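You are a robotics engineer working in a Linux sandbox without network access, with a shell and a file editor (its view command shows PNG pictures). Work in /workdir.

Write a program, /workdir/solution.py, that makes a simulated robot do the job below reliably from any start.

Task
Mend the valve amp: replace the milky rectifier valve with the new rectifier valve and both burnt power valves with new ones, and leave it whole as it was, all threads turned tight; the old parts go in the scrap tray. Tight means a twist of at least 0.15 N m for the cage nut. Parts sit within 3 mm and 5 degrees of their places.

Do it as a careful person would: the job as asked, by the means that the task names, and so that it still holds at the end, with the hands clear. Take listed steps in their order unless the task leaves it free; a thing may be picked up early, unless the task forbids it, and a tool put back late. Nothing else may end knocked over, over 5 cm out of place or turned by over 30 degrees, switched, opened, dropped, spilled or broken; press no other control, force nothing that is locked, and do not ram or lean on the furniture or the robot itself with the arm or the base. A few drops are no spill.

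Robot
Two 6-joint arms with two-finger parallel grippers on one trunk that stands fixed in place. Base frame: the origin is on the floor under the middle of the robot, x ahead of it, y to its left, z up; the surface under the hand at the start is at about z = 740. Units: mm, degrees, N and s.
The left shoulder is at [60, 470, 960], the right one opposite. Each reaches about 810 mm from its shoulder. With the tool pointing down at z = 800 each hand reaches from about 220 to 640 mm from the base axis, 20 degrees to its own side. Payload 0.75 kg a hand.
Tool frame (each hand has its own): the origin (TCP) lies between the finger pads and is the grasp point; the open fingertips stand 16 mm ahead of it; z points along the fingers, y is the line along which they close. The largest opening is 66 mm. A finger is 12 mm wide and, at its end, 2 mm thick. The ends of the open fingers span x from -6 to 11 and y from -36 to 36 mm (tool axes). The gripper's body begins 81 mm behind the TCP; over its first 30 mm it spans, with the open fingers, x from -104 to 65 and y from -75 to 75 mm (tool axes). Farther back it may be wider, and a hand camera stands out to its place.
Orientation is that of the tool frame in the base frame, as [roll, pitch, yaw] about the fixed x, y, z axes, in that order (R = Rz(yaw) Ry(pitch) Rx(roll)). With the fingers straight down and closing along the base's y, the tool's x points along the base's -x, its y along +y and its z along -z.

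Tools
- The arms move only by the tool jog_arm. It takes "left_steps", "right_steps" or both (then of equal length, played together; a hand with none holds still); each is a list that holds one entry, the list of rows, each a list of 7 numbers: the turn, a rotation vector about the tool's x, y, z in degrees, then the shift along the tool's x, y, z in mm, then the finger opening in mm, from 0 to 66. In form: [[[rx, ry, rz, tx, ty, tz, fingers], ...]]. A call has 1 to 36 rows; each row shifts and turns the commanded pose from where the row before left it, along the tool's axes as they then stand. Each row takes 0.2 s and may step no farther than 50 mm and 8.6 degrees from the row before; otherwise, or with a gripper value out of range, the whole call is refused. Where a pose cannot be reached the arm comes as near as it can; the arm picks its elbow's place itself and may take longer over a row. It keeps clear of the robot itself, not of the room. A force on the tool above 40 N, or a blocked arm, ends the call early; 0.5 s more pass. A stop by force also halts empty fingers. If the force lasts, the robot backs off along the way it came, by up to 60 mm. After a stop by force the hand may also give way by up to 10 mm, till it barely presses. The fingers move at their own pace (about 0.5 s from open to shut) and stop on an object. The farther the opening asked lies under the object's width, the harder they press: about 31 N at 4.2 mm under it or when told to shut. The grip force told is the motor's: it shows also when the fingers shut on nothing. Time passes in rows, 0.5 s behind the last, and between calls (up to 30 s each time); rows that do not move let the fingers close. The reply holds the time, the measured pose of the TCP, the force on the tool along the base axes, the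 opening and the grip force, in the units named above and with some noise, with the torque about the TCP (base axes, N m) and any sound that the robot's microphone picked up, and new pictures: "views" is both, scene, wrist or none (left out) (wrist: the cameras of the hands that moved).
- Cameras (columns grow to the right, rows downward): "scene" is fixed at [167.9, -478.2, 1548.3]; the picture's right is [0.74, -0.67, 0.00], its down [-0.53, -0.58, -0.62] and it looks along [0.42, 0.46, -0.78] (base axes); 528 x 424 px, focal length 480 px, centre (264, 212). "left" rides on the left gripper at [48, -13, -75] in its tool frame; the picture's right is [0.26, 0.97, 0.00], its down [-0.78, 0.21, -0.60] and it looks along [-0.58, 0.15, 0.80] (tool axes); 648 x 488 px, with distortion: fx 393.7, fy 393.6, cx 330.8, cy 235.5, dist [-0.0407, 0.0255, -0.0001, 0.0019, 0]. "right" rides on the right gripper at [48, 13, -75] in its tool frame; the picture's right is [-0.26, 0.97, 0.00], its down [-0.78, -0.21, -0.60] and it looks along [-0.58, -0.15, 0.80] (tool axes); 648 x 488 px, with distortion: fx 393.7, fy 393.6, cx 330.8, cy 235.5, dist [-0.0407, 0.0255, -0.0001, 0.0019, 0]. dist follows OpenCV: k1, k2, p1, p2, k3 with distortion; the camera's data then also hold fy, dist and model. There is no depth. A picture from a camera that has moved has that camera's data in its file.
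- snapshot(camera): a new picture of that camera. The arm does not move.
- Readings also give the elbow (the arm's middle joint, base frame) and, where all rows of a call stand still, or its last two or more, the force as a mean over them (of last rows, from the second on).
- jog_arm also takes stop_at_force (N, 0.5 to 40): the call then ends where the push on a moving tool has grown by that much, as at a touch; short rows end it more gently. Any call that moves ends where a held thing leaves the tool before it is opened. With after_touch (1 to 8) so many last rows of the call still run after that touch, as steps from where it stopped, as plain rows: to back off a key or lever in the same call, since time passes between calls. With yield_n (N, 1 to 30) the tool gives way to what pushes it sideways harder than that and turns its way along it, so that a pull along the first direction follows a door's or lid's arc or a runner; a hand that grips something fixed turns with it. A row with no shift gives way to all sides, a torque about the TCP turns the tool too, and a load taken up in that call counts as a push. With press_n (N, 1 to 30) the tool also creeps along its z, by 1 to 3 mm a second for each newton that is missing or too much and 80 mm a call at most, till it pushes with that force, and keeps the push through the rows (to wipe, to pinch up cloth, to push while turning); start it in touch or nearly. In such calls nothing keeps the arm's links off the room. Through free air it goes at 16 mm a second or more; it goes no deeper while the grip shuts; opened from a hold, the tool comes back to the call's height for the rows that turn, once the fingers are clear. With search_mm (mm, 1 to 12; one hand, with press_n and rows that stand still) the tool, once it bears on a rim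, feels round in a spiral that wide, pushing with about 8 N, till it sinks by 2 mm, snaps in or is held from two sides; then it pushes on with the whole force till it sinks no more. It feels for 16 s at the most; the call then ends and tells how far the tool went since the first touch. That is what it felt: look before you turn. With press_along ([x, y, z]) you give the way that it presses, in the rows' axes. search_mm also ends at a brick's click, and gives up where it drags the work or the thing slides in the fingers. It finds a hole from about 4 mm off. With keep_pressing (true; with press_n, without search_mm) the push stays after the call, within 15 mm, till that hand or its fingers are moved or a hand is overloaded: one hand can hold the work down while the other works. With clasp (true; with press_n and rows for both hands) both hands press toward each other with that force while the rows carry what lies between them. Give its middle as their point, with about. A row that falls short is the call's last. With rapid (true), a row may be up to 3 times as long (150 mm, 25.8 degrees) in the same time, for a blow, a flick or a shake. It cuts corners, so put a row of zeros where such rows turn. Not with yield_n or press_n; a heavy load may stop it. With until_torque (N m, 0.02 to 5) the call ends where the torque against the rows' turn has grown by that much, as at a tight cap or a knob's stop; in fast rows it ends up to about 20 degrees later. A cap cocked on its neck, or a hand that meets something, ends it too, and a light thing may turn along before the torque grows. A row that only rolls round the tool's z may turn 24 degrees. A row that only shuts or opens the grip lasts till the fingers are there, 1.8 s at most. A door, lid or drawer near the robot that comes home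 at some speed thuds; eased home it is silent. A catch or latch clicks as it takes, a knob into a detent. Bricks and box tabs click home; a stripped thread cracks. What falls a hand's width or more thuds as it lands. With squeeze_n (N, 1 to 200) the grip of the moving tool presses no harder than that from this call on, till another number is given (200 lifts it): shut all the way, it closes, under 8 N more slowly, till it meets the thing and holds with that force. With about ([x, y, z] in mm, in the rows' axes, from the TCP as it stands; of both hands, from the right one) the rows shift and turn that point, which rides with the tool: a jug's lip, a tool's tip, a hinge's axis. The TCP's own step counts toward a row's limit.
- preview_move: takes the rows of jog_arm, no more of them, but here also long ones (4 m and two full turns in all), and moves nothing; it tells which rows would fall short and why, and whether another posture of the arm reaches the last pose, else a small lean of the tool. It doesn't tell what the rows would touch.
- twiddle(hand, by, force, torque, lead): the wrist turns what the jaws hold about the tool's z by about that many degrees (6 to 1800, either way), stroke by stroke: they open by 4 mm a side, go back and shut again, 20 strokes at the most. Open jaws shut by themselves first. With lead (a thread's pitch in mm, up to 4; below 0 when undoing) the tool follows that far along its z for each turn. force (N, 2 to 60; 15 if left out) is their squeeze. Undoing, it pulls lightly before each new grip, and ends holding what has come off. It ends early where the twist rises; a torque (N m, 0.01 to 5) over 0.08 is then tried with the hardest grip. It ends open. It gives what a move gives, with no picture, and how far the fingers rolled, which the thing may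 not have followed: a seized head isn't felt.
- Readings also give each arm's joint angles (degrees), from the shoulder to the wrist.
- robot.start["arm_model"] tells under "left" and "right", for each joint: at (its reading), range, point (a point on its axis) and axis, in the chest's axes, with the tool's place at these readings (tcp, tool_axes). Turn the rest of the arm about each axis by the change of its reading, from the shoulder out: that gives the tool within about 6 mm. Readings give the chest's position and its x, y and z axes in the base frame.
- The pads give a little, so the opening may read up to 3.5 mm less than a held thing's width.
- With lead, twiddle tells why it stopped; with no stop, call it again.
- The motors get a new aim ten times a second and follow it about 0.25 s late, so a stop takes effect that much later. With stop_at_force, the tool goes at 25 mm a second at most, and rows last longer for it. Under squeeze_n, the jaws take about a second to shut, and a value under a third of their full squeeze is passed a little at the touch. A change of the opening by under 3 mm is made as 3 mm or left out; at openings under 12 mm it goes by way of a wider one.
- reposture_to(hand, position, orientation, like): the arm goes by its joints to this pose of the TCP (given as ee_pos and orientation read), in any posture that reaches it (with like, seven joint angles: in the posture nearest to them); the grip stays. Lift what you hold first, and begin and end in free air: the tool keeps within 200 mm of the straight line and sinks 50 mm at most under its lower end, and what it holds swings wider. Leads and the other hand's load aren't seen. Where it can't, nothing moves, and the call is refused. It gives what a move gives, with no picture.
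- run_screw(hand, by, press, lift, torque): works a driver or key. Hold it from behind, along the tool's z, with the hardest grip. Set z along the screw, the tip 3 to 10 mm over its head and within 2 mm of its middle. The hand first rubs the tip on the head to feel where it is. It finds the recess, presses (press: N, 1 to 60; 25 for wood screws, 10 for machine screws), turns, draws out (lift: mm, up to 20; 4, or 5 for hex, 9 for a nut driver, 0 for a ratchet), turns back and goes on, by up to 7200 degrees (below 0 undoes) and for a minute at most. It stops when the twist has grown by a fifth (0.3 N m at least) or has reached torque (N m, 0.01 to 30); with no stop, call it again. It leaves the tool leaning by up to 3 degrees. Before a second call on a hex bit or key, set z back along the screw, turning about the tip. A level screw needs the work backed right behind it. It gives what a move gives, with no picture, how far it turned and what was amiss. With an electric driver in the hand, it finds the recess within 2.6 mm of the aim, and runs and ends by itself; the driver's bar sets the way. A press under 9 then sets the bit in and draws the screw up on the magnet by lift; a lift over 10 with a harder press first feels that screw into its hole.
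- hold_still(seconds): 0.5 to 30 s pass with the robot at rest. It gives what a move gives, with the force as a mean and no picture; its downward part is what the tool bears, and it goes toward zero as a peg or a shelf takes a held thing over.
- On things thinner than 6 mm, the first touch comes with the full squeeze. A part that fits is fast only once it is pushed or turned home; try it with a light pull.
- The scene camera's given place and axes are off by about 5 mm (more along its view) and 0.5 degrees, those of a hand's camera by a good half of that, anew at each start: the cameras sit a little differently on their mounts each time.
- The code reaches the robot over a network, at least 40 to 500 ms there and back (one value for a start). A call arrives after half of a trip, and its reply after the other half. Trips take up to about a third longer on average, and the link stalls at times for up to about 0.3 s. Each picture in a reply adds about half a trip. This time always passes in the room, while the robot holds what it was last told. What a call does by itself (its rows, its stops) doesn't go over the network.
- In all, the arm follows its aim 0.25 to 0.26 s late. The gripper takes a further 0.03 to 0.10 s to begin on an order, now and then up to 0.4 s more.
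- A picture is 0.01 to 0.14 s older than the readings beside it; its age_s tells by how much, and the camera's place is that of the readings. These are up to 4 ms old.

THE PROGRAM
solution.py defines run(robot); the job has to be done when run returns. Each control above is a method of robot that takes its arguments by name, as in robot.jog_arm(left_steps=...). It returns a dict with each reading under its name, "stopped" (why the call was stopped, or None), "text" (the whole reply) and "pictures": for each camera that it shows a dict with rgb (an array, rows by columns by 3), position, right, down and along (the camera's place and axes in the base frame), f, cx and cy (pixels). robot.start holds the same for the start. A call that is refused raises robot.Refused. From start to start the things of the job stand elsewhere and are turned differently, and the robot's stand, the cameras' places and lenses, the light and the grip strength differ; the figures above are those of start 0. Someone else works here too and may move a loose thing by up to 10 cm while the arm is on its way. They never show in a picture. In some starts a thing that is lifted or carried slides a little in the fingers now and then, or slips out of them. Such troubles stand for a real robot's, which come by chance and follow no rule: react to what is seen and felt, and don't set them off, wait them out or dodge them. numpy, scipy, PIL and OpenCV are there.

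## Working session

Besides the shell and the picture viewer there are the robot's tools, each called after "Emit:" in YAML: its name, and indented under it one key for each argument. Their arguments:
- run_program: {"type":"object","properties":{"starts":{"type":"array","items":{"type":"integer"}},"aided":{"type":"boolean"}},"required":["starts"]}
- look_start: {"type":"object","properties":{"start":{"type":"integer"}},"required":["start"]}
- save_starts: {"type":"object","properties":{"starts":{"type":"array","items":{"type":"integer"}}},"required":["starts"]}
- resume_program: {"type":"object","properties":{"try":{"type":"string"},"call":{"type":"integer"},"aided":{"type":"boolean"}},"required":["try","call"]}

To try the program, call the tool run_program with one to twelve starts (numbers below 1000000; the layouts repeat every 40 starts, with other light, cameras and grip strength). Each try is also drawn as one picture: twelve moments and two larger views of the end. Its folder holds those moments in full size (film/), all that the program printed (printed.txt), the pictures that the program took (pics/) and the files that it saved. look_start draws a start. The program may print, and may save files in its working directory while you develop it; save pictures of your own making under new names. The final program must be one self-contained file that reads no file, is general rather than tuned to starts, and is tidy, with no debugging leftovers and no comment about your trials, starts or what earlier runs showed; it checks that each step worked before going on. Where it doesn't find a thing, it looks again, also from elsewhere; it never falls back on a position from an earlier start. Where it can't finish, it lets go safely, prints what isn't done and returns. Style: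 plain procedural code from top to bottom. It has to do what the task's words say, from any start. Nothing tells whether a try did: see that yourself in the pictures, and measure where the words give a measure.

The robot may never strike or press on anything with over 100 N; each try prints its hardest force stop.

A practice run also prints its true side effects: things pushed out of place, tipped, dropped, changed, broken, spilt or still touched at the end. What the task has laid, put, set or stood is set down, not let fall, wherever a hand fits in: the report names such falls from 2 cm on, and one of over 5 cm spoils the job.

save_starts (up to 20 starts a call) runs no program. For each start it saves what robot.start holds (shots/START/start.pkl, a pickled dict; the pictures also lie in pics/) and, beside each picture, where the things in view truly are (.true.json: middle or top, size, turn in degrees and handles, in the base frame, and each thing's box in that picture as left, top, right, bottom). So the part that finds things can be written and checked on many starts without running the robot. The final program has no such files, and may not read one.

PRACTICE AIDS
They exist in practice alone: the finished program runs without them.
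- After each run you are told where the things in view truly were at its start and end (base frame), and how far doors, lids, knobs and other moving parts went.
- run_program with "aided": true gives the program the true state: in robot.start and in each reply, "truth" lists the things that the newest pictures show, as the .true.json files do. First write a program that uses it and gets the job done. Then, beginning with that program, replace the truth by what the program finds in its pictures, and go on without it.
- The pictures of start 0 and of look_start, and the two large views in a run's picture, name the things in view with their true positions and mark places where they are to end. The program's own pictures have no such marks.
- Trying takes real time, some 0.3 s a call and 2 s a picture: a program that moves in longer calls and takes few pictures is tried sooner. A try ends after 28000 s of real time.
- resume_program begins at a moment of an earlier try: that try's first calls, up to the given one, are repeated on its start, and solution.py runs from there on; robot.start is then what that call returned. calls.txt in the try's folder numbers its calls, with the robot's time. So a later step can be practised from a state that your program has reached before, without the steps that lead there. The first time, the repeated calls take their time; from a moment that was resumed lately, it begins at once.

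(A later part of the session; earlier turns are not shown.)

```bash
cd /workdir && cat src/a_geom.py src/b_shapes.py
```

```text
import cv2
import numpy as np
from scipy.spatial import ConvexHull
from scipy.spatial.transform import Rotation

# ---------------------------------------------------------------- poses (4 x 4, mm and degrees)

inv = np.linalg.inv
norm = np.linalg.norm


def place(x=0.0, y=0.0, z=0.0):
    pose = np.eye(4)
    pose[:3, 3] = x, y, z
    return pose


def turn(x=0.0, y=0.0, z=0.0):
    """The pose of a rotation vector."""
    pose = np.eye(4)
    pose[:3, :3] = cv2.Rodrigues(np.radians([x, y, z], dtype=float))[0]
    return pose


def rotvec(matrix):
    return Rotation.from_matrix(matrix[:3, :3]).as_rotvec(degrees=True)


def shifted(pose, step):
    """The pose shifted and turned by six numbers in its own axes."""
    return pose @ place(*step[:3]) @ turn(*step[3:])


def carry(pose, points):
    return np.asarray(points, float) @ pose[:3, :3].T + pose[:3, 3]


def heading(pose):
    """The turn about the vertical, told by the y axis, which stays level in things that lie on their side."""
    return np.degrees(np.arctan2(-pose[0, 1], pose[1, 1]))


def lean(pose):
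    return np.degrees(np.arccos(np.clip(pose[2, 2], -1, 1)))


def upright(x, y, z, yaw=0.0):
    return place(x, y, z) @ turn(z=yaw)


def up(pose, height):
    return place(z=height) @ pose


def gap_between(one, two):
    """The second pose in the axes of the first: shift and rotation vector."""
    relative = inv(one) @ two
    return np.concatenate([relative[:3, 3], rotvec(relative)])


def hand_pose(x, y, z, way=0.0, tilt=0.0):
    """Fingers down, then tilted so that they point toward the compass direction `way`."""
    return upright(x, y, z, way) @ turn(y=180 - tilt)


# ---------------------------------------------------------------- shapes: things are sets of convex parts

def part(points, look=None, fallen=None, opaque=True, solid=True, plain=False, nearest=20.0):
    """A convex part. `look` tells how it differs from its surroundings in (light, red, yellow), and `fallen` tells
    that where it differs for a thing that isn't upright. (0, 0, 0) accepts any contrast; an empty look has no outline.
    A plain part is a background against which other things stand out. From under `nearest` mm, a part isn't looked for."""
    points = np.asarray(points, float)
    hull = ConvexHull(points)
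    planes = hull.equations
    one, corner = np.divmod(np.arange(hull.neighbors.size), 3)
    two = hull.neighbors.ravel()
    crease = (one < two) & (norm(planes[one] - planes[two], axis=1) > 1e-6)
    one, two, corner = one[crease], two[crease], corner[crease]
    ends = np.stack([hull.simplices[one, (corner + 1) % 3], hull.simplices[one, (corner + 2) % 3]], 1)
    return dict(points=points, ends=ends, one=planes[one], two=planes[two], planes=np.unique(planes.round(6), axis=0),
                looks=(look, look if fallen is None else fallen), opaque=opaque, solid=solid, plain=plain, nearest=nearest)


def box(xs, ys, zs, rounding=0.0):
    """The corner points of a box, which may have rounded edges."""
    signs = np.array([(i, j, k) for i in (-1, 1) for j in (-1, 1) for k in (-1, 1)])
    spans = np.array([xs, ys, zs], float)
    middle, half = spans.mean(1), np.ptp(spans, axis=1) / 2
    if not rounding:
        return middle + signs * half
    ways = np.array([(i, j, k) for i in (0, 1) for j in (0, 1) for k in (0, 1)][1:], float)
    ways /= norm(ways, axis=1)[:, None]
    return (middle + signs[:, None] * (half - rounding + rounding * ways)).reshape(-1, 3)


def turned(profile, x=0.0, y=0.0, sides=32):
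    """The points of an upright round body, from its (height, radius) pairs."""
    angles = np.arange(sides) * 2 * np.pi / sides
    return np.array([(x + r * np.cos(a), y + r * np.sin(a), z) for z, r in profile for a in angles])


def dome(top, radius, height):
    return [(top - height + height * np.sin(a), radius * np.cos(a)) for a in np.radians([0, 18, 36, 54, 72, 85])]


# ---------------------------------------------------------------- the things of the job and the hands

TABLE = 740.0
DECK = 54.0                       # the amp's top, over the table
SOCKETS = (57.0, 0.0, -57.0)      # along the amp, from its middle; the first takes the rectifier
SEATED = 56.0                     # a valve's foot in its socket, over the table
STUD = -124.0                     # along the amp; the cage's other tab sits on a pin opposite
SLOTS = (64.0, 0.0, -64.0)        # along the holder; the first holds the rectifier
RECTIFIER = dict(height=90.5, glass=16.1, base=17.4, mica=13.9)
POWER = dict(height=82.0, glass=14.2, base=15.8, mica=12.4)
KINDS = (RECTIFIER, POWER, POWER)

ANY, DARK, PALE, LIGHTER, DARKER = (0, 0, 0), (-1, -1, -1), (1, -2, 0), (1, 0, 0), (-1, 0, 0)
RED, BRASS, YELLOW, GREY = (0, 3, 0), (0, 0, 4), (0, -2, 3), (-0.5, -2, -3)


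def rod(low, high, radius, look=None, x=0.0, y=0.0, **more):
    return part(turned([(low, radius), (high, radius)], x, y), look, **more)


def disc(z, radius, look, x=0.0, y=0.0, **more):
    return rod(z - 0.1, z, radius, look, x, y, opaque=False, **more)


def amp_shape():
    """Origin on the table under the middle socket; x points away from the front panel."""
    shell = np.concatenate([box((x, 135.3), (-150, 150), (z, DECK), 2) for x, z in ((-43, 8.3), (-44, 49))])
    parts = [part(box((-44, 135.3), (-150, 150), (8.3, DECK), 2), plain=True),
             part(shell, RED, opaque=False),
             part(box((-43.8, -43.7), (-148.6, 148.6), (9.6, 52.8)), (1, -2, 1), opaque=False),
             part(box((-66, -44), (-126, -110), (18, 34)), opaque=False),
             part(box((86.7, 116.9), (64.3, 137.7), (DECK, 120.1), 1), DARK),
             part(box((87, 117), (-138.2, -72.3), (DECK, 109.1), 1), DARK),
             part(box((74.6, 129.4), (72, 130), (55.2, 111.8), 5.8), DARK),
             part(box((74.6, 129.4), (-130.2, -80.7), (55.2, 100.6), 5.8), DARK),
             rod(DECK, 68, 3, y=-STUD), rod(DECK, 69.5, 2.8, (0, -2, 0), y=STUD)]
    for y, z, radius in ((32, 105, 15.1), (-8.2, 101, 12.1), (-44.4, 101, 12.1)):
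        parts += [rod(DECK, z, radius, None, 104.2, y), disc(z, radius, PALE, 104.2, y)]
    for y in (-40, 10, 60):
        parts.append(part(carry(place(0, y, 26.1) @ turn(y=-90), turned([(44, 10.6), (58, 8.5)])), (-1, 0, -1)))
    for y in SOCKETS:
        parts += [rod(DECK, 68.1, 16, PALE, y=y), disc(68.1, 4, DARKER, y=y)]
    return parts


def cage_shape():
    """Origin in the middle of its underside."""
    parts = [part(box((-28.5, 28.5), (-87.5, 87.5), (0, 99)), fallen=PALE),
             part(box((-6.7, 6.7), (-30, 30), (100, 120), 3), DARK),
             part(box((-29.1, 29.1), (-88.1, 88.1), (100.1, 100.2)), ANY, opaque=False)]
    for side in (-1, 1):
        parts += [part(box((-12, 12), (80 * side, 135 * side), (2.8, 2.9)), PALE), disc(2.9, 3.3, DARKER, y=side * STUD)]
    return parts


def nut_shape():
    """Origin in the middle of its underside."""
    faces = [disc(z + 0.05, radius - 0.2, ANY) for z, radius in ((0, 8), (6, 12), (18, 12))]
    return [rod(0, 6, 8, BRASS), rod(6, 18, 12, BRASS), disc(0.05, 3.1, DARKER), disc(18.05, 3.1, ANY, fallen=DARKER), *faces]


def valve_shape(kind, new):
    """Origin at the foot of its spigot."""
    height, glass, base, mica = kind.values()
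    cap = dome(height, glass, 11)
    bulb = turned([(28, glass)] + cap)
    parts = [rod(0, 12, 4, solid=False), rod(12, 33, base, ANY if kind is RECTIFIER else DARK, fallen=ANY)]
    if not new:
        return parts + [part(bulb, PALE) if kind is RECTIFIER else part(bulb, DARK, ANY)]
    return parts + [part(bulb, opaque=False), part(turned(cap), ANY, ()), rod(39.7, 40.2, mica, LIGHTER, fallen=ANY),
                    rod(height - 19, height - 18.5, mica, fallen=ANY), rod(40.4, height - 19, 7.3, DARKER, fallen=()),
                    rod(30, height - 8, 9, fallen=GREY, opaque=False, nearest=280)]


def holder_shape():
    return [part(box((-93.8, 93.8), (-27.8, 27.8), (0, 16.2)), ANY, plain=True)]


def tray_shape():
    corners = [turned([(0, 11.7), (28.5, 11.7)], x, y, 16) for x in (-63.4, 63.4) for y in (-63.4, 63.4)]
    walls = [part(carry(turn(z=yaw), box((71, 75), (-75, 75), (0, 28.5))), opaque=False) for yaw in (0, 90, 180, 270)]
    return [part(np.concatenate(corners), YELLOW, opaque=False, solid=False),
            part(box((-72, 72), (-72, 72), (0, 4)), plain=True), *walls]


def stand_shape():
    return [part(box((-200, 170), (-600, 600), (TABLE, 835)), opaque=False)]


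def hand_shape(gap, look=None):
    """In the tool's axes; only the fingers' ends can have a look."""
    parts = [part(box((-35, 17), (-75, 75), (-105, -81))), part(box((-35, 25), (-25, 25), (-220, -105))),
             part(box((-104, -50), (-22, 22), (-140, -92))), part(box((42, 66), (-26, 26), (-120, -68)), opaque=False)]
    for side in (-1, 1):
        def piece(*levels):
            return [(x, side * (gap / 2 + y), z) for z, xs, ys in levels for x in xs for y in ys]
        waist = (-30.65, (-17.4, 18.6), (4.3, 20.9))
        parts += [part(piece((16.3, (-1.2, 8.8), (0, 1.75)), waist), look),
                  part(piece((-30, *waist[1:]), (-47, (-28, 28), (5.5, 26)), (-81, (-20, 20), (6, 26))))]
    return parts
```

```bash
cd /workdir && cat src/c_vision.py
```

```text
# ---------------------------------------------------------------- fitting shapes to pictures

ON_TABLE = (5, 5, 0, 0, 0, 3)                 # doubts about a pose, along and about its axes
FALLEN = (4, 4, 4, 5, 5, 5)
IN_HAND = (1.5, 0.6, 1.5, 0.7, 2.5, 0.7)
IN_PLACE = (0.5, 0.5, 0.5, 0.2, 0.2, 0.1)


def body(pose, parts=(), parent=None, spread=(0,) * 6, **more):
    """Something whose pose can be fitted; with a parent, the pose is relative to that body. `spread` is
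    the doubt about it along and about its own axes or, if it is held, those of the hand."""
    return dict(pose=pose.copy(), parts=parts, parent=parent, spread=np.array(spread, float), held=False,
                step=np.zeros(6), doubt=np.zeros((6, 6)), match=0.0, seen=0, **more)


def own_pose(thing):
    step = shifted(np.eye(4), thing["step"])
    return step @ thing["pose"] if thing["held"] else thing["pose"] @ step


def world_pose(thing):
    pose = own_pose(thing)
    return pose if thing["parent"] is None else world_pose(thing["parent"]) @ pose


def camera_pose(picture):
    u, _, v = np.linalg.svd(np.column_stack([picture["right"], picture["down"], picture["along"]]))
    pose = place(*picture["position"])
    pose[:3, :3] = u @ v
    return pose


def project(picture, points):
    """Pixels of points given in the camera's axes."""
    depth = np.maximum(points[..., 2], 1.0)
    x, y = np.clip(points[..., 0] / depth, -3, 3), np.clip(points[..., 1] / depth, -3, 3)
    k1, k2, p1, p2, _ = picture.get("dist", np.zeros(5))
    r2 = x * x + y * y
    k = 1 + k1 * r2 + k2 * r2 * r2
    u = x * k + 2 * p1 * x * y + p2 * (r2 + 2 * x * x)
    v = y * k + p1 * (r2 + 2 * y * y) + 2 * p2 * x * y
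    return np.stack([picture["f"] * u + picture["cx"] - 0.5,
                     picture.get("fy", picture["f"]) * v + picture["cy"] - 0.5], -1)


def shades(picture):
    """Per pixel: lightness, redness and yellowness, then the plain colours."""
    if "shades" not in picture:
        colour = cv2.GaussianBlur(picture["rgb"].astype(np.float32), (0, 0), 0.7)
        r, g, b = np.moveaxis(colour, 2, 0)
        total = r + g + b + 40
        picture["shades"] = np.dstack([np.log(total), (r - 2 * g + b) / total, (g - b) / total]), colour
    return picture["shades"]


def hidden(shape, eye, points, margin):
    """Which of the points a convex part, grown by the margin, hides from the eye."""
    planes = shape["planes"]
    start = planes[:, :3] @ eye + planes[:, 3] - margin
    slope = (points - eye) @ planes[:, :3].T
    cross = -start / np.where(np.abs(slope) < 1e-9, 1e-9, slope)
    enter = np.where(slope < -1e-9, cross, 0).max(1)
    leave = np.where(slope < -1e-9, 1, cross).min(1)
    return enter < np.minimum(leave, 1)


def outline(shape, look, parts, eye, spacing):
    """Points on a part's outline as seen from the eye, `spacing` radians apart, each with the way inward and
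    its look. In front of another part of the same look, it has no outline."""
    facing = [planes[:, :3] @ eye + planes[:, 3] > 0 for planes in (shape["one"], shape["two"])]
    a, b = shape["points"][shape["ends"][facing[0] != facing[1]].T]
    pieces = np.ceil(norm(b - a, axis=1) / 0.5).astype(int)
    edge = np.repeat(np.arange(len(a)), pieces)
    share = (np.arange(len(edge)) - np.repeat(np.cumsum(pieces) - pieces, pieces) + 0.5) / pieces[edge]
    points = a[edge] + share[:, None] * (b - a)[edge]
    inward = np.cross(points - eye, (b - a)[edge])
    angle = norm(inward, axis=1) / pieces[edge] / norm(points - eye, axis=1) ** 2
    inward *= (np.sign(inward @ (shape["points"].mean(0) - eye)) / (norm(inward, axis=1) + 1e-9))[:, None]
    pick = np.diff(np.floor(np.cumsum(angle) / spacing + 0.5), prepend=0) > 0
    points, inward = points[pick], inward[pick]
    for other in parts:
        if look == other["looks"][0] != ANY and other is not shape:
            pick = ~hidden(other, eye, 2 * (points - 0.5 * inward) - eye, 0)
            points, inward = points[pick], inward[pick]
    return points, inward, np.tile(np.float32(look), (len(points), 1))


def shows(shape, eye):
    """Whether a part is well away from the eye and, if it is flat, isn't seen edge-on."""
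    offset = eye - shape["points"].mean(0)
    return norm(offset) > shape["nearest"] and (np.abs(offset[np.ptp(shape["points"], axis=0) < 0.3]) > 0.08 * norm(offset)).all()


def usable(picture, pixels, border=0):
    """Which of these pixels lie in the picture, off its border and off what was masked in it."""
    height, width = picture["rgb"].shape[:2]
    u, v = np.moveaxis(np.rint(pixels).astype(int), -1, 0)
    inside = (u >= border) & (u < width - border) & (v >= border) & (v < height - border)
    return inside & (picture["mask"][v * inside, u * inside] == 0) if "mask" in picture else inside


def mask(picture, camera, things):
    """Masks the known things in a picture, all but their plain parts."""
    picture["mask"] = np.zeros(picture["rgb"].shape[:2], np.uint8)
    for thing in things:
        for shape in thing["parts"]:
            ahead = carry(inv(world_pose(camera)) @ world_pose(thing), shape["points"])
            if shape["opaque"] and not shape["plain"] and ahead[:, 2].min() > 15:
                cv2.fillConvexPoly(picture["mask"], cv2.convexHull(np.int32(project(picture, ahead))), 1)
    picture["mask"] = cv2.dilate(picture["mask"], np.ones((9, 9)))


def outlines(picture, camera, things, spacing=5.0):
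    """For each thing, the points of its outline that the picture should show."""
    poses = [inv(world_pose(camera)) @ world_pose(thing) for thing in things]
    eyes = [inv(pose)[:3, 3] for pose in poses]
    found = []
    for thing, pose, eye in zip(things, poses, eyes):
        looks = [shape["looks"][int(lean(world_pose(thing)) > 45)] for shape in thing["parts"]]
        rims = [outline(shape, look, thing["parts"], eye, spacing / picture["f"])
                for shape, look in zip(thing["parts"], looks) if look and shows(shape, eye)]
        if not rims:
            continue
        points, inward, looks = (np.concatenate(column) for column in zip(*rims))
        ahead = carry(pose, points)
        pixels = project(picture, ahead)
        keep = np.flatnonzero((ahead[:, 2] > 15) & usable(picture, pixels, 5))
        for other, other_pose, other_eye in zip(things, poses, eyes):
            there = carry(inv(other_pose), ahead)
            for shape in other["parts"]:
                if shape["opaque"] and len(keep):
                    keep = keep[~hidden(shape, other_eye, there[keep], -0.3 if other is thing else 0.5)]
        if len(keep):
            normals = project(picture, carry(pose, points[keep] + 0.1 * inward[keep])) - pixels[keep]
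            found.append(dict(picture=picture, camera=camera, thing=thing, points=points[keep], looks=looks[keep],
                              normals=normals / (norm(normals, axis=1)[:, None] + 1e-12)))
    return found


def rim_pixels(rim):
    return project(rim["picture"], carry(inv(world_pose(rim["camera"])) @ world_pose(rim["thing"]), rim["points"]))


def contrast(looks, slopes):
    """How strongly a change of shades, going inward, fits a look: about 1 for a faint edge."""
    signed = np.einsum("...k,...k", looks, slopes)
    return np.where(looks.any(-1), signed, norm(slopes * (1, 2, 2), axis=-1)) / 0.05


def find_edges(rim, reach):
    """Looks across the outline for the edge that fits best; notes where it lies and how clear it is."""
    pixels, normals = rim_pixels(rim), rim["normals"]
    steps = np.arange(-reach - 3, reach + 4)
    line = pixels[:, None] + steps[:, None] * normals[:, None]
    along = normals[:, None, ::-1] * (1, -1)
    slopes = []
    for image in shades(rim["picture"]):
        profile = sum(cv2.remap(image, (line + k * along).astype(np.float32), None, cv2.INTER_LINEAR,
                                borderMode=cv2.BORDER_REPLICATE) for k in (-1.2, 0, 1.2)) / 3
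        slopes.append((profile[:, 2:] - profile[:, :-2]) / 2)
    steps = steps[1:-1]
    strength = contrast(rim["looks"][:, None], slopes[0])
    peak = (strength >= np.roll(strength, 1, 1)) & (strength >= np.roll(strength, -1, 1)) & (np.abs(steps) <= reach)
    merit = np.sqrt(np.clip(strength, 0, 6)) * peak * np.exp(-(steps / reach) ** 2)
    rows, best = np.arange(len(pixels)), merit.argmax(1).clip(2, len(steps) - 3)
    clear = (strength * peak)[rows, best]
    sharp = norm(slopes[1], axis=2)
    best += np.stack([sharp[rows, best + k] for k in (-1, 0, 1)]).argmax(0) - 1
    before, here, after = (sharp[rows, best + k] for k in (-1, 0, 1))
    offset = steps[best] + np.clip((before - after) / np.minimum(2 * (before - 2 * here + after), -1e-6), -0.6, 0.6)
    rim["edges"] = pixels + offset[:, None] * normals
    rim["clear"] = np.clip(clear * 2 - 1, 0, 1)


def misfit(rim):
    return ((rim_pixels(rim) - rim["edges"]) * rim["normals"]).sum(1)


def moving_parts(views):
    """The (body, axis) pairs that a fit may change."""
    bodies = {}
    for _, camera, things in views:
        for thing in (camera, *things):
            while thing is not None:
                bodies[id(thing)], thing = thing, thing["parent"]
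    return [(thing, axis) for thing in bodies.values() for axis in np.flatnonzero(thing["spread"])]


def slopes_of(measure, free):
    """A measure, and its change per unit of doubt in each free axis."""
    value, columns = measure(), []
    for thing, axis in free:
        thing["step"][axis] += 0.01
        columns.append((measure() - value) * thing["spread"][axis] / 0.01)
        thing["step"][axis] -= 0.01
    return value, np.stack(columns, -1)


def refine(views, reaches=(10, 6, 4, 3, 2), spacing=5.0):
    """Moves the bodies of the (picture, camera, things) views till their outlines lie on edges.
    Each thing is told which share of its outline matches; the number of matching points is returned."""
    free = moving_parts(views)
    rims = []
    for reach in reaches:
        rims = [rim for view in views for rim in outlines(*view, spacing)]
        if not rims:
            break
        for rim in rims:
            find_edges(rim, reach)
        clear = np.concatenate([rim["clear"] for rim in rims])
        if free:
            error, slopes = slopes_of(lambda: np.concatenate([misfit(rim) for rim in rims]), free)
            known = np.array([thing["step"][axis] / thing["spread"][axis] for thing, axis in free])
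            change = np.zeros(len(free))
            for scale in reach * np.array([0.6, 0.4, 0.3, 0.25, 0.25]):
                weights = clear / (1 + ((error + slopes @ change) / scale) ** 2) ** 2 / (1 + scale) ** 2
                doubt = inv(slopes.T * weights @ slopes + np.eye(len(free)))
                change = -doubt @ (slopes.T @ (weights * error) + known)
            for (thing, axis), amount, row in zip(free, change, doubt):
                thing["step"][axis] += amount * thing["spread"][axis]
                own, axes = [other is thing for other, _ in free], thing["spread"] > 0
                thing["doubt"][axis, axes] = row[own] * thing["spread"][axis] * thing["spread"][axes]
    total = 0.0
    for thing in {id(thing): thing for view in views for thing in view[2]}.values():
        hits = [rim["clear"] * (np.abs(misfit(rim)) < 1.2) for rim in rims if rim["thing"] is thing]
        hits = np.concatenate(hits) if hits else np.zeros(0)
        thing["seen"], thing["match"] = len(hits), hits.sum() / max(len(hits), 1)
        total += hits.sum()
    return total


def share_matched(things, caution=6):
    """The share of their outlines that matches; a short outline counts for less."""
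    return sum(thing["match"] * thing["seen"] for thing in things) / (sum(thing["seen"] for thing in things) + caution)


def gradients(picture, blur):
    key = "gradients", blur
    if key not in picture:
        image = cv2.GaussianBlur(shades(picture)[0], (0, 0), blur)
        picture[key] = np.stack(np.gradient(image, axis=(1, 0)), 2) * blur
    return picture[key]


def agreement(rim, blur, pixels):
    """For each set of pixels for an outline, how well it lies on fitting edges of the blurred picture."""
    picture, normals, looks = rim["picture"], np.float32(rim["normals"]), rim["looks"]
    inside = usable(picture, pixels)
    u, v = np.moveaxis(np.rint(pixels).astype(int), -1, 0) * inside
    change = gradients(picture, blur)[v, u]
    across = change[..., 0, :] * normals[..., :1] + change[..., 1, :] * normals[..., 1:]
    along = change[..., 0, :] * normals[..., 1:] - change[..., 1, :] * normals[..., :1]
    strength = contrast(looks, across) - 0.5 * np.abs(contrast(looks, along))
    return (inside * np.tanh(np.maximum(strength, 0) / 2)).sum(-1)


def search(views, tries=5):
    """Like refine, but from farther off: scatters guesses over the bodies' doubt and refines the best."""
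    free = moving_parts(views)
    rims = [rim for view in views for rim in outlines(*view, 11.0)]
    if not rims:
        return refine(views)
    motions = [slopes_of(lambda: rim_pixels(rim), free) for rim in rims]
    dice = np.random.default_rng(0)
    start = np.array([thing["step"][axis] / thing["spread"][axis] for thing, axis in free])
    guesses = dice.normal(size=(5000, len(free))) - start
    for blur, kept, jitter in ((6, 150, 0.3), (6, 100, 0.15), (3, 60, 0.08), (3, 40, 0)):
        merit = -0.5 * ((guesses + start) ** 2).sum(1)
        for rim, (pixels, slopes) in zip(rims, motions):
            merit += np.concatenate([agreement(rim, blur, pixels + np.einsum("ijk,gk->gij", slopes, some))
                                     for some in np.array_split(guesses, 10)])
        guesses = guesses[np.argsort(-merit)[:kept]]
        if jitter:
            nearby = guesses + jitter * dice.normal(size=(15, *guesses.shape))
            guesses = np.concatenate([guesses, nearby.reshape(-1, len(free))])
    slopes = np.concatenate([slopes.reshape(-1, len(free)) for _, slopes in motions])
    chosen = [np.zeros(len(free))]
    for guess in guesses:
        if len(chosen) <= tries and all(np.abs(slopes @ (guess - other)).mean() > 3 for other in chosen):
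            chosen.append(guess)
    results = []
    for guess in chosen:
        for (thing, axis), amount in zip(free, guess + start):
            thing["step"][axis] = amount * thing["spread"][axis]
        merit = refine(views, (10, 5, 3), 8.0)
        steps = np.array([thing["step"][axis] / thing["spread"][axis] for thing, axis in free])
        results.append((merit - 0.5 * steps @ steps, steps))
    for (thing, axis), amount in zip(free, max(results, key=lambda result: result[0])[1]):
        thing["step"][axis] = amount * thing["spread"][axis]
    return refine(views, (4, 3, 2))


def floor_map(things):
    """The height of the table and of all that stands on it, for squares of 2 mm around the robot."""
    floor = np.full((1000, 1000), TABLE, np.float32)
    solids = [carry(world_pose(thing), shape["points"]) for thing in things for shape in thing["parts"] if shape["solid"]]
    for points in sorted(solids, key=lambda points: points[:, 2].max()):
        cv2.fillConvexPoly(floor, cv2.convexHull(np.int32(points[:, :2] / 2 + 500)), points[:, 2].max())
    return floor


def resting(floor, thing, stance, spots):
    """Where a thing in this stance rests at these spots: on the level that bears the half of it."""
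    ends = np.concatenate([shape["points"][shape["ends"]] for shape in thing["parts"] if shape["solid"]])
    points = carry(stance, np.concatenate([ends[:, 0] + share * (ends[:, 1] - ends[:, 0]) for share in (0, 0.33, 0.67)]))
    under = np.unique(np.rint(points[:, :2] / 8), axis=0) * 8
    x, y = np.int32((spots[:, None, :2] + under) / 2 + 500).clip(0, 999).T
    return np.column_stack([spots[:, :2], np.sort(floor[y, x], axis=0)[len(under) // 2] - points[:, 2].min()])


def edge_maps(picture, look, width):
    """For each of 16 directions: how clearly an edge of this look, however faint, crosses a window around each pixel."""
    key = "edges", tuple(look), width
    if key not in picture:
        right, down = np.moveaxis(gradients(picture, 1.0), 2, 0)
        maps = picture[key] = np.zeros((16, *right.shape[:2]), np.int8)
        for way, angle in enumerate(np.arange(16, dtype=np.float32) * np.pi / 8):
            across = contrast(look, right * np.cos(angle) + down * np.sin(angle))
            along = contrast(look, right * np.sin(angle) - down * np.cos(angle))
            clear = np.tanh(np.maximum(across - 1.5 * np.abs(along) - 0.1, 0) / 0.5) * (picture.get("mask", 0) == 0)
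            maps[way] = cv2.blur(cv2.dilate(np.uint8(100 * clear), np.ones((width, width))), (3, 3))
        maps -= np.int8(0.7 * maps.mean(0) + 10)
    return picture[key]


def likeness(views, things, shifts, width):
    """For each of these shifts, how well the outline of these things lies on the views' edges, on the whole."""
    merits, count = np.zeros(len(shifts)), 25
    for picture, camera, _ in views:
        for rim in outlines(dict(f=picture["f"], cx=1250, cy=1250, rgb=np.empty((2500, 2500, 0))), camera, things, width):
            points = carry(world_pose(rim["thing"]), rim["points"]) + shifts[:, None]
            pixels = project(picture, np.float32(carry(inv(world_pose(camera)), points)))
            inside = usable(picture, pixels)
            u, v = np.moveaxis(np.rint(pixels).astype(int), -1, 0) * inside
            ways = np.rint(np.arctan2(*rim["normals"].T[::-1]) * 8 / np.pi).astype(int) % 16
            count += len(ways)
            for look in np.unique(rim["looks"], axis=0):
                own = (rim["looks"] == look).all(1)
                merits += (edge_maps(picture, look, width)[ways[own], v[:, own], u[:, own]] * inside[:, own]).sum(1, float)
    return merits / count


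def doubt_about(thing):
    """The doubt about a loose thing: less if it stands upright on the table."""
    return ON_TABLE if abs(thing["pose"][2, 3] - TABLE) + lean(thing["pose"]) < 0.1 else FALLEN


def hunt(views, thing, stances, centre, reach, pitch, floor=None, guesses=()):
    """Tries a thing in these stances at all places within reach of a centre, at its height or else on a floor.
    The likeliest poses and the guessed ones are fitted in full, and the best of those is kept."""
    side = np.arange(-reach, reach + 1, pitch)
    offsets = np.stack([*np.meshgrid(side, side), np.zeros((len(side), len(side)))], -1).reshape(-1, 3)
    spots, tiles = centre + offsets, np.rint(offsets / max(reach + 1, 60)) @ (1, 10, 0)
    places = np.array([spots if floor is None else resting(floor, thing, stance, spots) for stance in stances])
    bodies = views[0][2] + [camera for _, camera, _ in views]
    group = [other for other in bodies if thing is other or thing is other["parent"]]
    merits = np.zeros(places.shape[:2])
    for tile in np.unique(tiles):
        for row, stance, near in zip(merits, stances, places[:, tiles == tile]):
            thing["pose"], thing["step"] = place(*near.mean(0)) @ stance, np.zeros(6)
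            row[tiles == tile] = likeness(views, group, near - near.mean(0), pitch // 2 * 2 + 3)
    poses, results = list(guesses), []
    for _ in range(6):
        k, n = np.unravel_index(merits.argmax(), merits.shape)
        alike = [norm(rotvec(inv(stances[k]) @ stance)) < 25 for stance in stances]
        merits[np.ix_(alike, norm(spots - spots[n], axis=1) < 4 * pitch)] = -np.inf
        poses.append(place(*places[k, n]) @ stances[k])
    for pose in poses:
        thing["pose"] = pose
        thing["spread"] = np.array(doubt_about(thing), float)
        for other in bodies:
            other["step"] = np.zeros(6)
        search(views, 3)
        results.append((share_matched(group, 25), [dict(other) for other in bodies]))
    for other, state in zip(bodies, max(results, key=lambda result: result[0])[1]):
        other.update(state)
    refine(views, (3, 2))
```

```bash
cd /workdir && cat src/d_arm.py src/e_look.py
```

```text
# ---------------------------------------------------------------- the arms: geometry, true poses, moves

UPPER_ARM, FOREARM, WRIST = np.hypot(300, 60), 300.0, 200.0
LIMITS = np.array([[-170, -100, 22, -170, 8, -170], [170, 68, 170, 170, 120, 170]])
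FRICTION = np.array([0.15, 1.1, 0.3, 0.05, 0.15, 0.1])       # degrees by which a joint trails its aim
STIFFNESS = np.array([2.75, 4.5, 6.3, 1.0, 2.6, 1.0])        # N m for each degree
WARP_DOUBT = np.array([3.5] * 6 + [12, 12, 4] + [1.2] * 3 + [0.3] * 3)
PADS = (3.5, 0, 8)                                           # the point of the tool at which things are gripped


class Trouble(Exception):
    """A step didn't work."""


def forward(arm, joints):
    """The tool's pose as it is read at these six joint angles."""
    waist, shoulder, elbow, twist, pitch, roll = joints
    return (upright(60, 470 * arm["side"], 960, waist) @ turn(y=shoulder) @ place(60, 0, 300) @ turn(y=elbow)
            @ upright(0, 0, FOREARM, twist) @ turn(y=pitch) @ upright(0, 0, WRIST, roll))


def backward(arm, pose):
    """The joint angles at which the tool reads this pose."""
    x, y, z = pose[:3, 3] - WRIST * pose[:3, 2] - (60, 470 * arm["side"], 960)
    span = min(norm((x, y, z)), UPPER_ARM + FOREARM - 1e-6)
    waist, slope = np.degrees([np.arctan2(y, x), np.arctan2(np.hypot(x, y), z)])
    upper, lower = (np.degrees(np.arccos((a * a + span * span - b * b) / (2 * a * span)))
                    for a, b in ((UPPER_ARM, FOREARM), (FOREARM, UPPER_ARM)))
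    shoulder = slope - upper - np.degrees(np.arctan2(60, 300))
    wrist = inv(turn(z=waist) @ turn(y=slope + lower)) @ pose
    return np.array([waist, shoulder, slope + lower - shoulder,
                     *Rotation.from_matrix(wrist[:3, :3]).as_euler("ZYZ", degrees=True)])


def true_pose(arm, joints, warp=None):
    """Where the tool truly is. The warp holds six joint offsets, a shift of the arm and a local rest."""
    warp = arm["warp"] if warp is None else warp
    return shifted(place(*warp[6:9]) @ forward(arm, joints + warp[:6]), warp[9:])


def joints_for(arm, pose):
    warp = arm["warp"]
    return backward(arm, place(*-warp[6:9]) @ pose @ inv(shifted(np.eye(4), warp[9:]))) - warp[:6]


def ease(arm, *poses):
    """How many degrees the joints stay from their limits at these poses."""
    joints = np.array([joints_for(arm, pose) for pose in poses])
    return min((joints - LIMITS[0]).min(), (LIMITS[1] - joints).min())


def slopes_by(function, values):
    here = function(values)
    return np.array([gap_between(here, function(values + 0.01 * axis)) / 0.01 for axis in np.eye(len(values))]).T


def new_arm(robot, name):
    arm = dict(robot=robot, name=name, side=1 if name == "left" else -1, grip=66.0, gap=None, load=None, heard="",
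               hand=body(np.eye(4)), warp=np.zeros(15), doubt=np.diag(WARP_DOUBT ** 2), learned=None,
               lag=np.stack([np.zeros(6), FRICTION], 1), lag_doubt=np.zeros((6, 2, 2)))
    arm["lag_doubt"][:, 0, 0], arm["lag_doubt"][:, 1, 1] = 0.3, (0.3 * FRICTION) ** 2
    note(arm, robot.start)
    arm["aim"] = forward(arm, arm["joints"])
    arm["told_mount"] = inv(arm["aim"]) @ camera_pose(robot.start["pictures"][name])
    arm["camera"] = body(arm["told_mount"], parent=arm["hand"])
    return arm


def set_joints(arm, read_pose):
    arm["joints"] = backward(arm, read_pose)
    arm["hand"]["pose"], arm["hand"]["step"] = true_pose(arm, arm["joints"]), np.zeros(6)


def note(arm, reply):
    """Takes the arm's readings from a reply."""
    name = arm["name"]
    pose = place(*reply[name + "_ee_pos"])
    pose[:3, :3] = Rotation.from_euler("xyz", reply[name + "_orientation"], degrees=True).as_matrix()
    set_joints(arm, pose)
    if arm["gap"] != reply[name + "_finger_gap"]:
        arm["gap"] = reply[name + "_finger_gap"]
        arm["hand"]["parts"] = hand_shape(arm["gap"])
    arm["force"] = np.array(reply.get(name + "_mean force", reply[name + "_wrist_force"]))
    arm["heard"] += str(reply.get("heard", ""))


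def pause(arm):
    note(arm, arm["robot"].hold_still(seconds=0.5))


def where(arm):
    return world_pose(arm["hand"])


def aim_anew(arm):
    """Takes the arm to be aimed at where it is, when its aim isn't known any more."""
    arm["aim"] = forward(arm, arm["joints"])
    arm["lag_doubt"][:, 0, 0] += 0.3


def play(arm, steps, rest=2, **options):
    """Plays (aimed joint angles, finger opening) steps. Tells whether they ended at a torque that was asked for."""
    rows, aim = [], arm["aim"]
    for joints, grip in steps:
        goal = forward(arm, joints)
        step = gap_between(aim, goal)
        most = 23.0 if norm(step[:5]) < 1e-6 else 8.4
        for left in range(int(max(norm(step[:3]) / 48, norm(step[3:]) / most)) + 1, 0, -1):
            step = gap_between(aim, goal) / left
            aim = shifted(aim, step)
            rows.append(([*step[3:], *step[:3], grip], aim))
    rows += [([0, 0, 0, 0, 0, 0, rows[-1][0][6]], aim)] * rest
    for first in range(0, len(rows), 36):
        chunk = rows[first:first + 36]
        order = {arm["name"] + "_steps": [[[float(value) for value in row] for row, _ in chunk]]}
        reply = arm["robot"].jog_arm(**order, views="none", **options)
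        note(arm, reply)
        arm["aim"], arm["grip"] = chunk[-1][1], chunk[-1][0][6]
        if reply["stopped"] or "out of reach" in reply["text"]:
            aim_anew(arm)
            if "torque grew" in str(reply["stopped"]):
                return True
            raise Trouble(f"the {arm['name']} arm was stopped: {reply['stopped'] or 'out of reach'}")
    if arm["load"] is not None and arm["gap"] < 5:
        raise Trouble(f"the {arm['load']['name']} slipped out")
    return False


def aim_for(arm, joints, way=0.0):
    """What to aim at for the soft joints to end at these angles, each coming the given way."""
    return joints + arm["lag"][:, 0] + arm["lag"][:, 1] * way


def learn_lag(arm, aim, way, moved):
    """Updates each joint's sag and friction from how far it trails its aim after a free move."""
    for joint in np.flatnonzero(way):
        doubt, slope = arm["lag_doubt"][joint], np.array([1, way[joint]])
        doubt[0, 0] += 0.004 + 0.003 * min(abs(moved[joint]), 30)
        gain = doubt @ slope / (slope @ doubt @ slope + 0.03)
        arm["lag"][joint] += gain * np.clip(aim[joint] - arm["joints"][joint] - slope @ arm["lag"][joint], -3, 3)
        doubt -= np.outer(gain, slope @ doubt)


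def straight(arm, start, poses, pace):
    """The joint angles that take the true tool in straight lines through the poses, `pace` mm apart."""
    path = []
    for goal in poses:
        shift, spin = goal[:3, 3] - start[:3, 3], rotvec(inv(start) @ goal)
        count = int(max(norm(shift) / pace, norm(spin) / min(pace, 7.0))) + 1
        path += [joints_for(arm, place(*share * shift) @ start @ turn(*share * spin))
                 for share in np.arange(1, count + 1) / count]
        start = goal
    return path


def lead(arm, path):
    """The steps that lead the joints along a path, ahead of their friction, and the way each goes at last."""
    steps, before, way = [], arm["joints"], np.zeros(6)
    for joints in path:
        if (joints < LIMITS[0]).any() or (joints > LIMITS[1]).any():
            raise Trouble(f"the {arm['name']} arm can't reach its place")
        moves = np.abs(joints - before) > 0.04
        way, before = np.where(moves, np.sign(joints - before), way), np.where(moves, joints, before)
        steps.append((aim_for(arm, joints, way), arm["grip"]))
    return steps, way


def follow(arm, path):
    """Follows a path, and leaves the joints resting in the middle of their friction. Tells whether the hand is free."""
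    (steps, way), before = lead(arm, path), arm["joints"]
    play(arm, steps + steps[-1:] * 3 + [(aim_for(arm, path[-1]), arm["grip"])], rest=1)
    free = arm["force"][2] < 5.5 and norm(arm["force"]) < 14
    if norm(gap_between(true_pose(arm, path[-1]), where(arm))[:3]) > 25:
        if free:
            aim_anew(arm)
            arm["lag"][:, 0] = 0
        raise Trouble(f"the {arm['name']} arm didn't get to its place")
    if free:
        learn_lag(arm, steps[-1][0], way, arm["joints"] - before)
    return free


def miss_of(arm, pose, point=PADS):
    """How far a point of the tool is off its place at this pose, in base axes."""
    return carry(where(arm), point) - carry(pose, point)


def move(arm, *poses, pace=20.0, within=np.inf, point=PADS):
    """Moves in straight lines, and corrects till a point of the tool is within so much of its goal
    (twice that in height) or the hand touches something."""
    for _ in range(6):
        free, poses = follow(arm, straight(arm, where(arm), poses, pace)), poses[-1:]
        askew = norm(gap_between(poses[0], where(arm))[3:])
        if not free or max(norm(miss_of(arm, poses[0], point) * (1, 1, 0.5)), askew) < within:
            break


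def set_grip(arm, opening):
    aim = aim_for(arm, arm["joints"])
    play(arm, [(aim, arm["grip"]), (aim, opening)])


def draw_in(arm):
    """Takes a stretched arm a little toward its shoulder, since no path can begin out of its reach."""
    inward = (60, 470 * arm["side"], 960) - where(arm)[:3, 3]
    play(arm, [(joints_for(arm, place(*15 * inward / norm(inward)) @ where(arm)), arm["grip"])])


def push(arm, poses, force, point=PADS):
    """Leads the tool along poses at which something holds it back, so that it bears on that with an upward force."""
    path = [joints_for(arm, pose) for pose in poses]
    slopes = slopes_by(lambda joints: true_pose(arm, joints) @ place(*point), path[0])[:3]
    give = np.degrees(slopes.T @ poses[0][2, :3] * force) / 1000 / STIFFNESS
    aims = [aim_for(arm, joints + give, np.clip((joints + give - before) / 0.2, -1, 1))
            for before, joints in zip([arm["joints"]] + path, path)]
    ramp = list(np.linspace(backward(arm, arm["aim"]), aims[0], 5)[1:])
    play(arm, [(aim, arm["grip"]) for aim in ramp + aims[1:]], rest=3)


def pull(arm, height, most):
    """Draws straight up, harder and harder. Tells whether the hand rose by this height under `most` newtons."""
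    start, force, rise = where(arm), 3.0, 0.0
    while -arm["force"][2] < most and force < 2 * most + 10:
        force += 3
        push(arm, [up(start, rise)], force)
        risen = where(arm)[2, 3] - start[2, 3]
        if risen > height:
            return True
        force, rise = force - min(max(risen - rise, 0), 3), max(risen, rise)
    return False


def lower(arm, pose, most=15.0):
    """Lowers the hand toward and past the pose at which it should touch down, till it does."""
    for depth in np.arange(0, most + 1, 3.0):
        goal = up(pose, -depth)
        play(arm, lead(arm, straight(arm, where(arm), [goal], 5.0))[0], rest=3)
        if where(arm)[2, 3] > goal[2, 3] + 2 and arm["force"][2] > 2.5:
            return
    raise Trouble(f"the {arm['name']} hand found nothing to set its load on")


def surface(parts):
    """Points spread over convex parts."""
    points = []
    for shape in parts:
        corners = shape["points"][::len(shape["points"]) // 17 * 2 + 1]
        one, two = np.triu_indices(len(corners), 1)
        points += [corners] + [corners[one] + share * (corners[two] - corners[one]) for share in (0.2, 0.4, 0.6, 0.8)]
    return np.concatenate(points)


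def clearance(cell, arm, poses, gap=None, but=()):
    """For each pose, how far the hand and its load, or else the empty hand with this opening, would stay from
    the table and all else that is known, up to 30 mm."""
    load = arm["load"] if gap is None else None
    points = surface(hand_shape(arm["gap"] if gap is None else gap))
    if load is not None:
        points = np.concatenate([points, carry(load["pose"], surface(load["parts"]))])
    points = np.stack([carry(pose, points) for pose in poses])
    distances = np.minimum(points[..., 2] - TABLE, 30.0)
    for thing in cell["things"]:
        if not among(thing, (arm["hand"], load, *but)):
            there = carry(inv(world_pose(thing)), points)
            for shape in filter(lambda shape: shape["solid"], thing["parts"]):
                near = ((there > shape["points"].min(0) - 30) & (there < shape["points"].max(0) + 30)).all(-1)
                planes = shape["planes"]
                distances[near] = np.minimum(distances[near], (there[near] @ planes[:, :3].T + planes[:, 3]).max(1))
    return distances.min(1)


def among(thing, things):
    return any(thing is other for other in things)


def travel(cell, arm, goal):
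    """Goes to a pose by the lowest way that is clear: up, over by the joints, and down."""
    start, best = where(arm), (-np.inf, None)
    room = min(18.0, *clearance(cell, arm, [start, goal]) - 2)
    top, rises = max(start[2, 3], goal[2, 3]), (0, 30, 60, 100, 150, 210)
    heights = [(top + one, top + two) for one in rises for two in rises]
    for one, two in [(start[2, 3], goal[2, 3])] + sorted(heights, key=lambda pair: (max(pair), -min(pair))):
        ends = up(start, one - start[2, 3]), up(goal, two - goal[2, 3])
        one, two = (joints_for(arm, pose).clip(*LIMITS) for pose in ends)
        over = list(np.linspace(one, two, int(np.abs((two - one) * (1.5, 1.5, 1.2, 1, 1, 1)).max() / 6) + 2))
        path = np.clip(straight(arm, start, ends[:1], 30) + over + straight(arm, ends[1], [goal], 30), *LIMITS)
        checks = [true_pose(arm, joints) for a, b in zip(path, path[1:]) for joints in (a, (a + b) / 2)]
        best = max(best, (clearance(cell, arm, checks).min(), path), key=lambda way: way[0])
        if best[0] > room:
            break
    if best[0] < min(room, 8.0):
        raise Trouble(f"the {arm['name']} arm finds no clear way")
    follow(arm, best[1])


# ---------------------------------------------------------------- looking: what is where, and where the hands truly are

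def warp_slopes(arm):
    return slopes_by(lambda warp: true_pose(arm, arm["joints"], warp), arm["warp"])


def facing(arm, target, way, tilt, distance):
    """The hand's pose at which its camera sees the target between the fingertips, from this far."""
    pose, eye = hand_pose(0, 0, 0, way, tilt), arm["told_mount"][:3, 3]
    sight = ((0, 0, 10) - eye) / norm((0, 0, 10) - eye)
    return place(*target - carry(pose, eye + distance * sight)) @ pose


def photograph(arm):
    """Takes a picture with a hand's camera and frees the hand for a fit by the doubt about its pose."""
    picture = arm["picture"] = arm["robot"].snapshot(camera=arm["name"])["pictures"][arm["name"]]
    away = 1e3 if arm["learned"] is None else norm(gap_between(arm["learned"], where(arm)) * (1, 1, 1, 3, 3, 3))
    keep = np.where(np.arange(15) < 9, 1, 0.9 * np.exp(-away / 150))
    arm["warp"] *= keep
    arm["doubt"] = np.outer(keep, keep) * arm["doubt"] + np.diag((1 - keep ** 2) * WARP_DOUBT ** 2)
    set_joints(arm, camera_pose(picture) @ inv(arm["told_mount"]))
    slopes = warp_slopes(arm)
    arm["hand"]["spread"] = 1.2 * np.sqrt(np.diag(slopes @ arm["doubt"] @ slopes.T))
    return picture


def learn_warp(arm):
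    """Changes the warp so that it gives the hand's fitted pose."""
    seen = where(arm)
    for _ in range(3):
        slopes = warp_slopes(arm)
        link = arm["doubt"] @ slopes.T
        arm["warp"] += link @ inv(slopes @ link) @ gap_between(true_pose(arm, arm["joints"]), seen)
    noise = 9 * arm["hand"]["doubt"] + np.diag([0.04] * 3 + [0.005] * 3)
    arm["doubt"] -= link @ inv(slopes @ link + noise) @ link.T
    arm["hand"]["pose"], arm["hand"]["step"], arm["learned"] = seen, np.zeros(6), seen


def fix(thing, keep=True):
    """Ends a thing's fit: it stays as fitted, or else as it was."""
    if keep:
        thing["pose"] = own_pose(thing)
    thing["step"], thing["spread"] = np.zeros(6), np.zeros(6)


def attach(thing, parent, held=False):
    pose = world_pose(thing)
    thing.update(pose=pose if parent is None else inv(world_pose(parent)) @ pose, parent=parent, held=held)


def root_of(thing):
    return thing if thing["parent"] is None else root_of(thing["parent"])


def matches(cell, thing, share=0.5):
    """Whether a thing, with what stands on it, fitted the last pictures. Less is asked of an old valve in its socket,
    where it stands dark before dark things."""
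    if among(thing, cell["old"]) and thing["parent"] is cell["amp"]:
        share *= 0.75
    return share_matched([other for other in cell["things"] if thing is other or thing is other["parent"]]) > share


def look(cell, arms, loose=()):
    """Fits the hands and the loose (thing, spread) pairs to new pictures of these hands' cameras.
    Tells whether the hands fit, and the first loose thing too, about where it was; a poor fit changes nothing."""
    roots = [cell["amp"], cell["left"]["hand"], cell["right"]["hand"]] + [root_of(thing) for thing, _ in loose]
    things = [thing for thing in cell["things"] if among(root_of(thing), roots)]
    views = [(photograph(arm), arm["camera"], things) for arm in arms]
    for thing, spread in loose:
        thing["spread"] = np.array(spread, float)

    def fits(share):
        return share_matched(things) > share and all(matches(cell, thing) for thing, _ in loose[:1])

    search(views)
    for unsure in (things, [thing for thing, _ in loose]):
        if unsure and not fits(0.62):
            for thing in unsure:
                thing["spread"] *= 2.5
            search(views)
    good = fits(0.5) and all(thing["held"] or norm(thing["step"][:3]) < 10 + 2.5 * spread[0] for thing, spread in loose[:1])
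    for thing, _ in loose:
        fix(thing, good and matches(cell, thing))
    for arm in arms:
        if good:
            learn_warp(arm)
        fix(arm["hand"], False)
    return good


def calibrate_camera(arm):
    """Finds how the camera truly sits, from the fingers in its pictures at several openings."""
    robot, name = arm["robot"], arm["name"]
    shots = [(robot.start["pictures"][name], robot.start[name + "_finger_gap"])]
    for opening in (20, 42, 66):
        set_grip(arm, opening)
        shots.append((robot.snapshot(camera=name)["pictures"][name], arm["gap"]))
    arm["told_mount"] = inv(forward(arm, arm["joints"])) @ camera_pose(shots[-1][0])
    camera = body(arm["told_mount"], spread=[2.6] * 3 + [0.3] * 3)
    fingers = [body(np.eye(4), hand_shape(gap, (-1, 0, -2))) for _, gap in shots]
    search([(picture, camera, [pair]) for (picture, _), pair in zip(shots, fingers)], 8)
    arm["camera"]["pose"] = own_pose(camera)
    return share_matched(fingers) > 0.65


def bearing(arm, point):
    """The compass direction from an arm's shoulder to a point."""
    return np.degrees(np.arctan2(point[1] - 470 * arm["side"], point[0] - 60))


def other_arm(cell, arm):
    return cell["right" if arm is cell["left"] else "left"]


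def park(cell, arm):
    pose = hand_pose(320, 300 * arm["side"], 1020, -30 * arm["side"], 10)
    if norm(miss_of(arm, pose)) > 40:
        travel(cell, arm, pose)


def find_amp(cell, arm):
    """Seeks the amp with a hand's camera, to which it may seem to lean.
    Gives the hand's pose in the amp's axes, and the amp's pose on the table."""
    park(cell, other_arm(cell, arm))
    stances = [turn(z=yaw) @ turn(y=tilt) for yaw in range(-30, 31, 5) for tilt in (-3, 3)]
    for y, way, tilt in ((0, 30, 8), (-90, 45, 20), (90, 30, 8), (0, 45, 15)):
        travel(cell, arm, facing(arm, (520, y * arm["side"], TABLE + 40), -way * arm["side"], tilt, 450))
        if not calibrate_camera(arm):
            continue
        picture = photograph(arm)
        amp = body(np.eye(4), amp_shape())
        cage = body(place(z=DECK), cage_shape(), amp)
        arm["hand"]["spread"] = np.array([12, 12, 12, 0.5, 0.5, 0.5])
        hunt([(picture, arm["camera"], [arm["hand"], amp, cage])], amp, stances, (520, 0, TABLE), 170, 10)
        hand, yaw = inv(own_pose(amp)) @ where(arm), heading(own_pose(amp))
        fix(arm["hand"], False)
        if amp["seen"] > 100 and min(share_matched([amp]), share_matched([cage])) > 0.5 and share_matched([amp, cage]) > 0.65:
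            return hand, upright(*(where(arm) - turn(z=yaw) @ hand)[:2, 3], TABLE, yaw)
    raise Trouble("the amp wasn't found")


def peer(cell, arm, target, distance, aside=0):
    """Brings a hand's camera to see a point from this far. Tells whether it can."""
    for tilt in (0, 15, -15, 30):
        pose = facing(arm, target, bearing(arm, target) + aside, tilt, distance)
        if ease(arm, pose) > 3 and clearance(cell, arm, [pose])[0] > 20:
            travel(cell, arm, pose)
            return True
    return False


def corners_of(thing):
    return np.concatenate([shape["points"] for shape in thing["parts"] if shape["solid"]])


def middle_of(thing):
    return (corners_of(thing).min(0) + corners_of(thing).max(0)) / 2


def all_but(cell, thing):
    """All that is known, but for the hands, a thing and what stands on it."""
    roots = thing, cell["left"]["hand"], cell["right"]["hand"]
    return [other for other in cell["things"] if not among(root_of(other), roots)]


def survey_view(cell, arm, thing):
    """A new view in which to hunt for a thing; whatever else is known can only hide it there."""
    look(cell, [arm])
    group = [other for other in cell["things"] if root_of(other) is thing]
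    others = [body(world_pose(other), [dict(shape, looks=(None, None)) for shape in other["parts"]])
              for other in cell["things"] if not among(other, group)]
    camera = body(world_pose(arm["camera"]), spread=(1.5, 1.5, 1.5, 0, 0, 0))
    if "kind" in thing:
        mask(arm["picture"], camera, others)
    return arm["picture"], camera, group + others


def settle(cell, thing):
    """Notes that a loose thing is in its seat, or rests flat on what is under it, if it was seen nearly so."""
    pose, middle, seat = thing["pose"], middle_of(thing), thing["seat"]
    if seat and norm((pose - world_pose(seat))[:2, 3]) < 8 and lean(pose) < 10:
        return attach(thing, seat["parent"])
    floor = floor_map(all_but(cell, thing))
    for tilt in thing["tilts"]:
        stance = turn(z=heading(pose)) @ turn(y=tilt) @ place(*-middle)
        flat = place(*resting(floor, thing, stance, carry(pose, [middle]))[0]) @ stance
        if norm(gap_between(flat, pose)) < 13:
            thing["pose"] = flat


def lose(cell, thing):
    """Notes that a thing has to be found, somewhere around where it was."""
    pose = world_pose(thing)
    thing.update(pose=upright(*pose[:2, 3], TABLE, heading(pose)), parent=None, held=False)
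    cell["lost"] = thing


def seek(cell, views, thing, tilts, centre, reach, pitch):
    """Hunts for a thing in its seat, and at these tilts around a point. Tells whether it may be there."""
    stances = [turn(z=heading(cell["amp"]["pose"]) + yaw) @ turn(y=tilt) @ place(*-middle_of(thing))
               for tilt in tilts for yaw in ([0] if thing["round"] and tilt % 180 == 0 else thing["yaws"])]
    guesses = [world_pose(each) for each in (thing, thing["seat"]) if each]
    hunt(views, thing, stances, centre, reach, pitch, floor_map(all_but(cell, thing)), guesses)
    fix(thing)
    return matches(cell, thing, 0.4)


def confirm(cell, arm, thing, view):
    """Takes a closer look, from another side, at where a view shows a lost thing, which may lean on something
    if it is round. Tells whether it is there."""
    target, size = carry(thing["pose"], middle_of(thing)), np.ptp(corners_of(thing), axis=0).max()
    if not any(peer(cell, arm, target, size + far, aside * arm["side"]) for aside in (-25, 25, 0) for far in (150, 230)):
        return False
    tilts = [tilt + more for tilt in thing["tilts"] for more in ((0, -20, 20) if thing["round"] else (0,))]
    seek(cell, [survey_view(cell, arm, thing), view], thing, tilts, target, 15, 3)
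    return look(cell, [arm], [(thing, doubt_about(thing))])


def find(cell, thing):
    """Seeks a thing ever farther around where it was, with one hand's camera and then the other's."""
    lose(cell, thing)
    last, views = thing["pose"], []
    for arm in thing["arm"], other_arm(cell, thing["arm"]):
        park(cell, other_arm(cell, arm))
        for x, y, aside in ((0, 0, 0), (0, 0, -50), (0, 0, 50), (-150, 0, 0), (0, 150, 0), (0, -150, 0),
                            (-150, 150, 0), (-150, -150, 0), (120, 0, 0)):
            target, thing["pose"] = carry(last, (0, 0, 30)) + (x, y, 0), last
            if peer(cell, arm, target, 380, aside):
                views = [survey_view(cell, arm, thing)] + views[:2]
                if seek(cell, views, thing, thing["tilts"], target, 140, 5) and confirm(cell, arm, thing, views[0]):
                    cell["lost"] = None
                    return settle(cell, thing)
    raise Trouble(f"the {thing['name']} wasn't found")


def sight(cell, arm, thing):
    """Looks at a thing from nearby; it has to be about where it was."""
    root = root_of(thing)
    loose = [(root, doubt_about(root))] * (root is not cell["amp"]) + [(thing, IN_PLACE)] * (root is not thing)
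    seen = look(cell, [arm], loose)
    if not (seen and matches(cell, thing)):
        lose(cell, thing if seen else loose[0][0])
        raise Trouble(f"the {thing['name']} isn't where it was")
```

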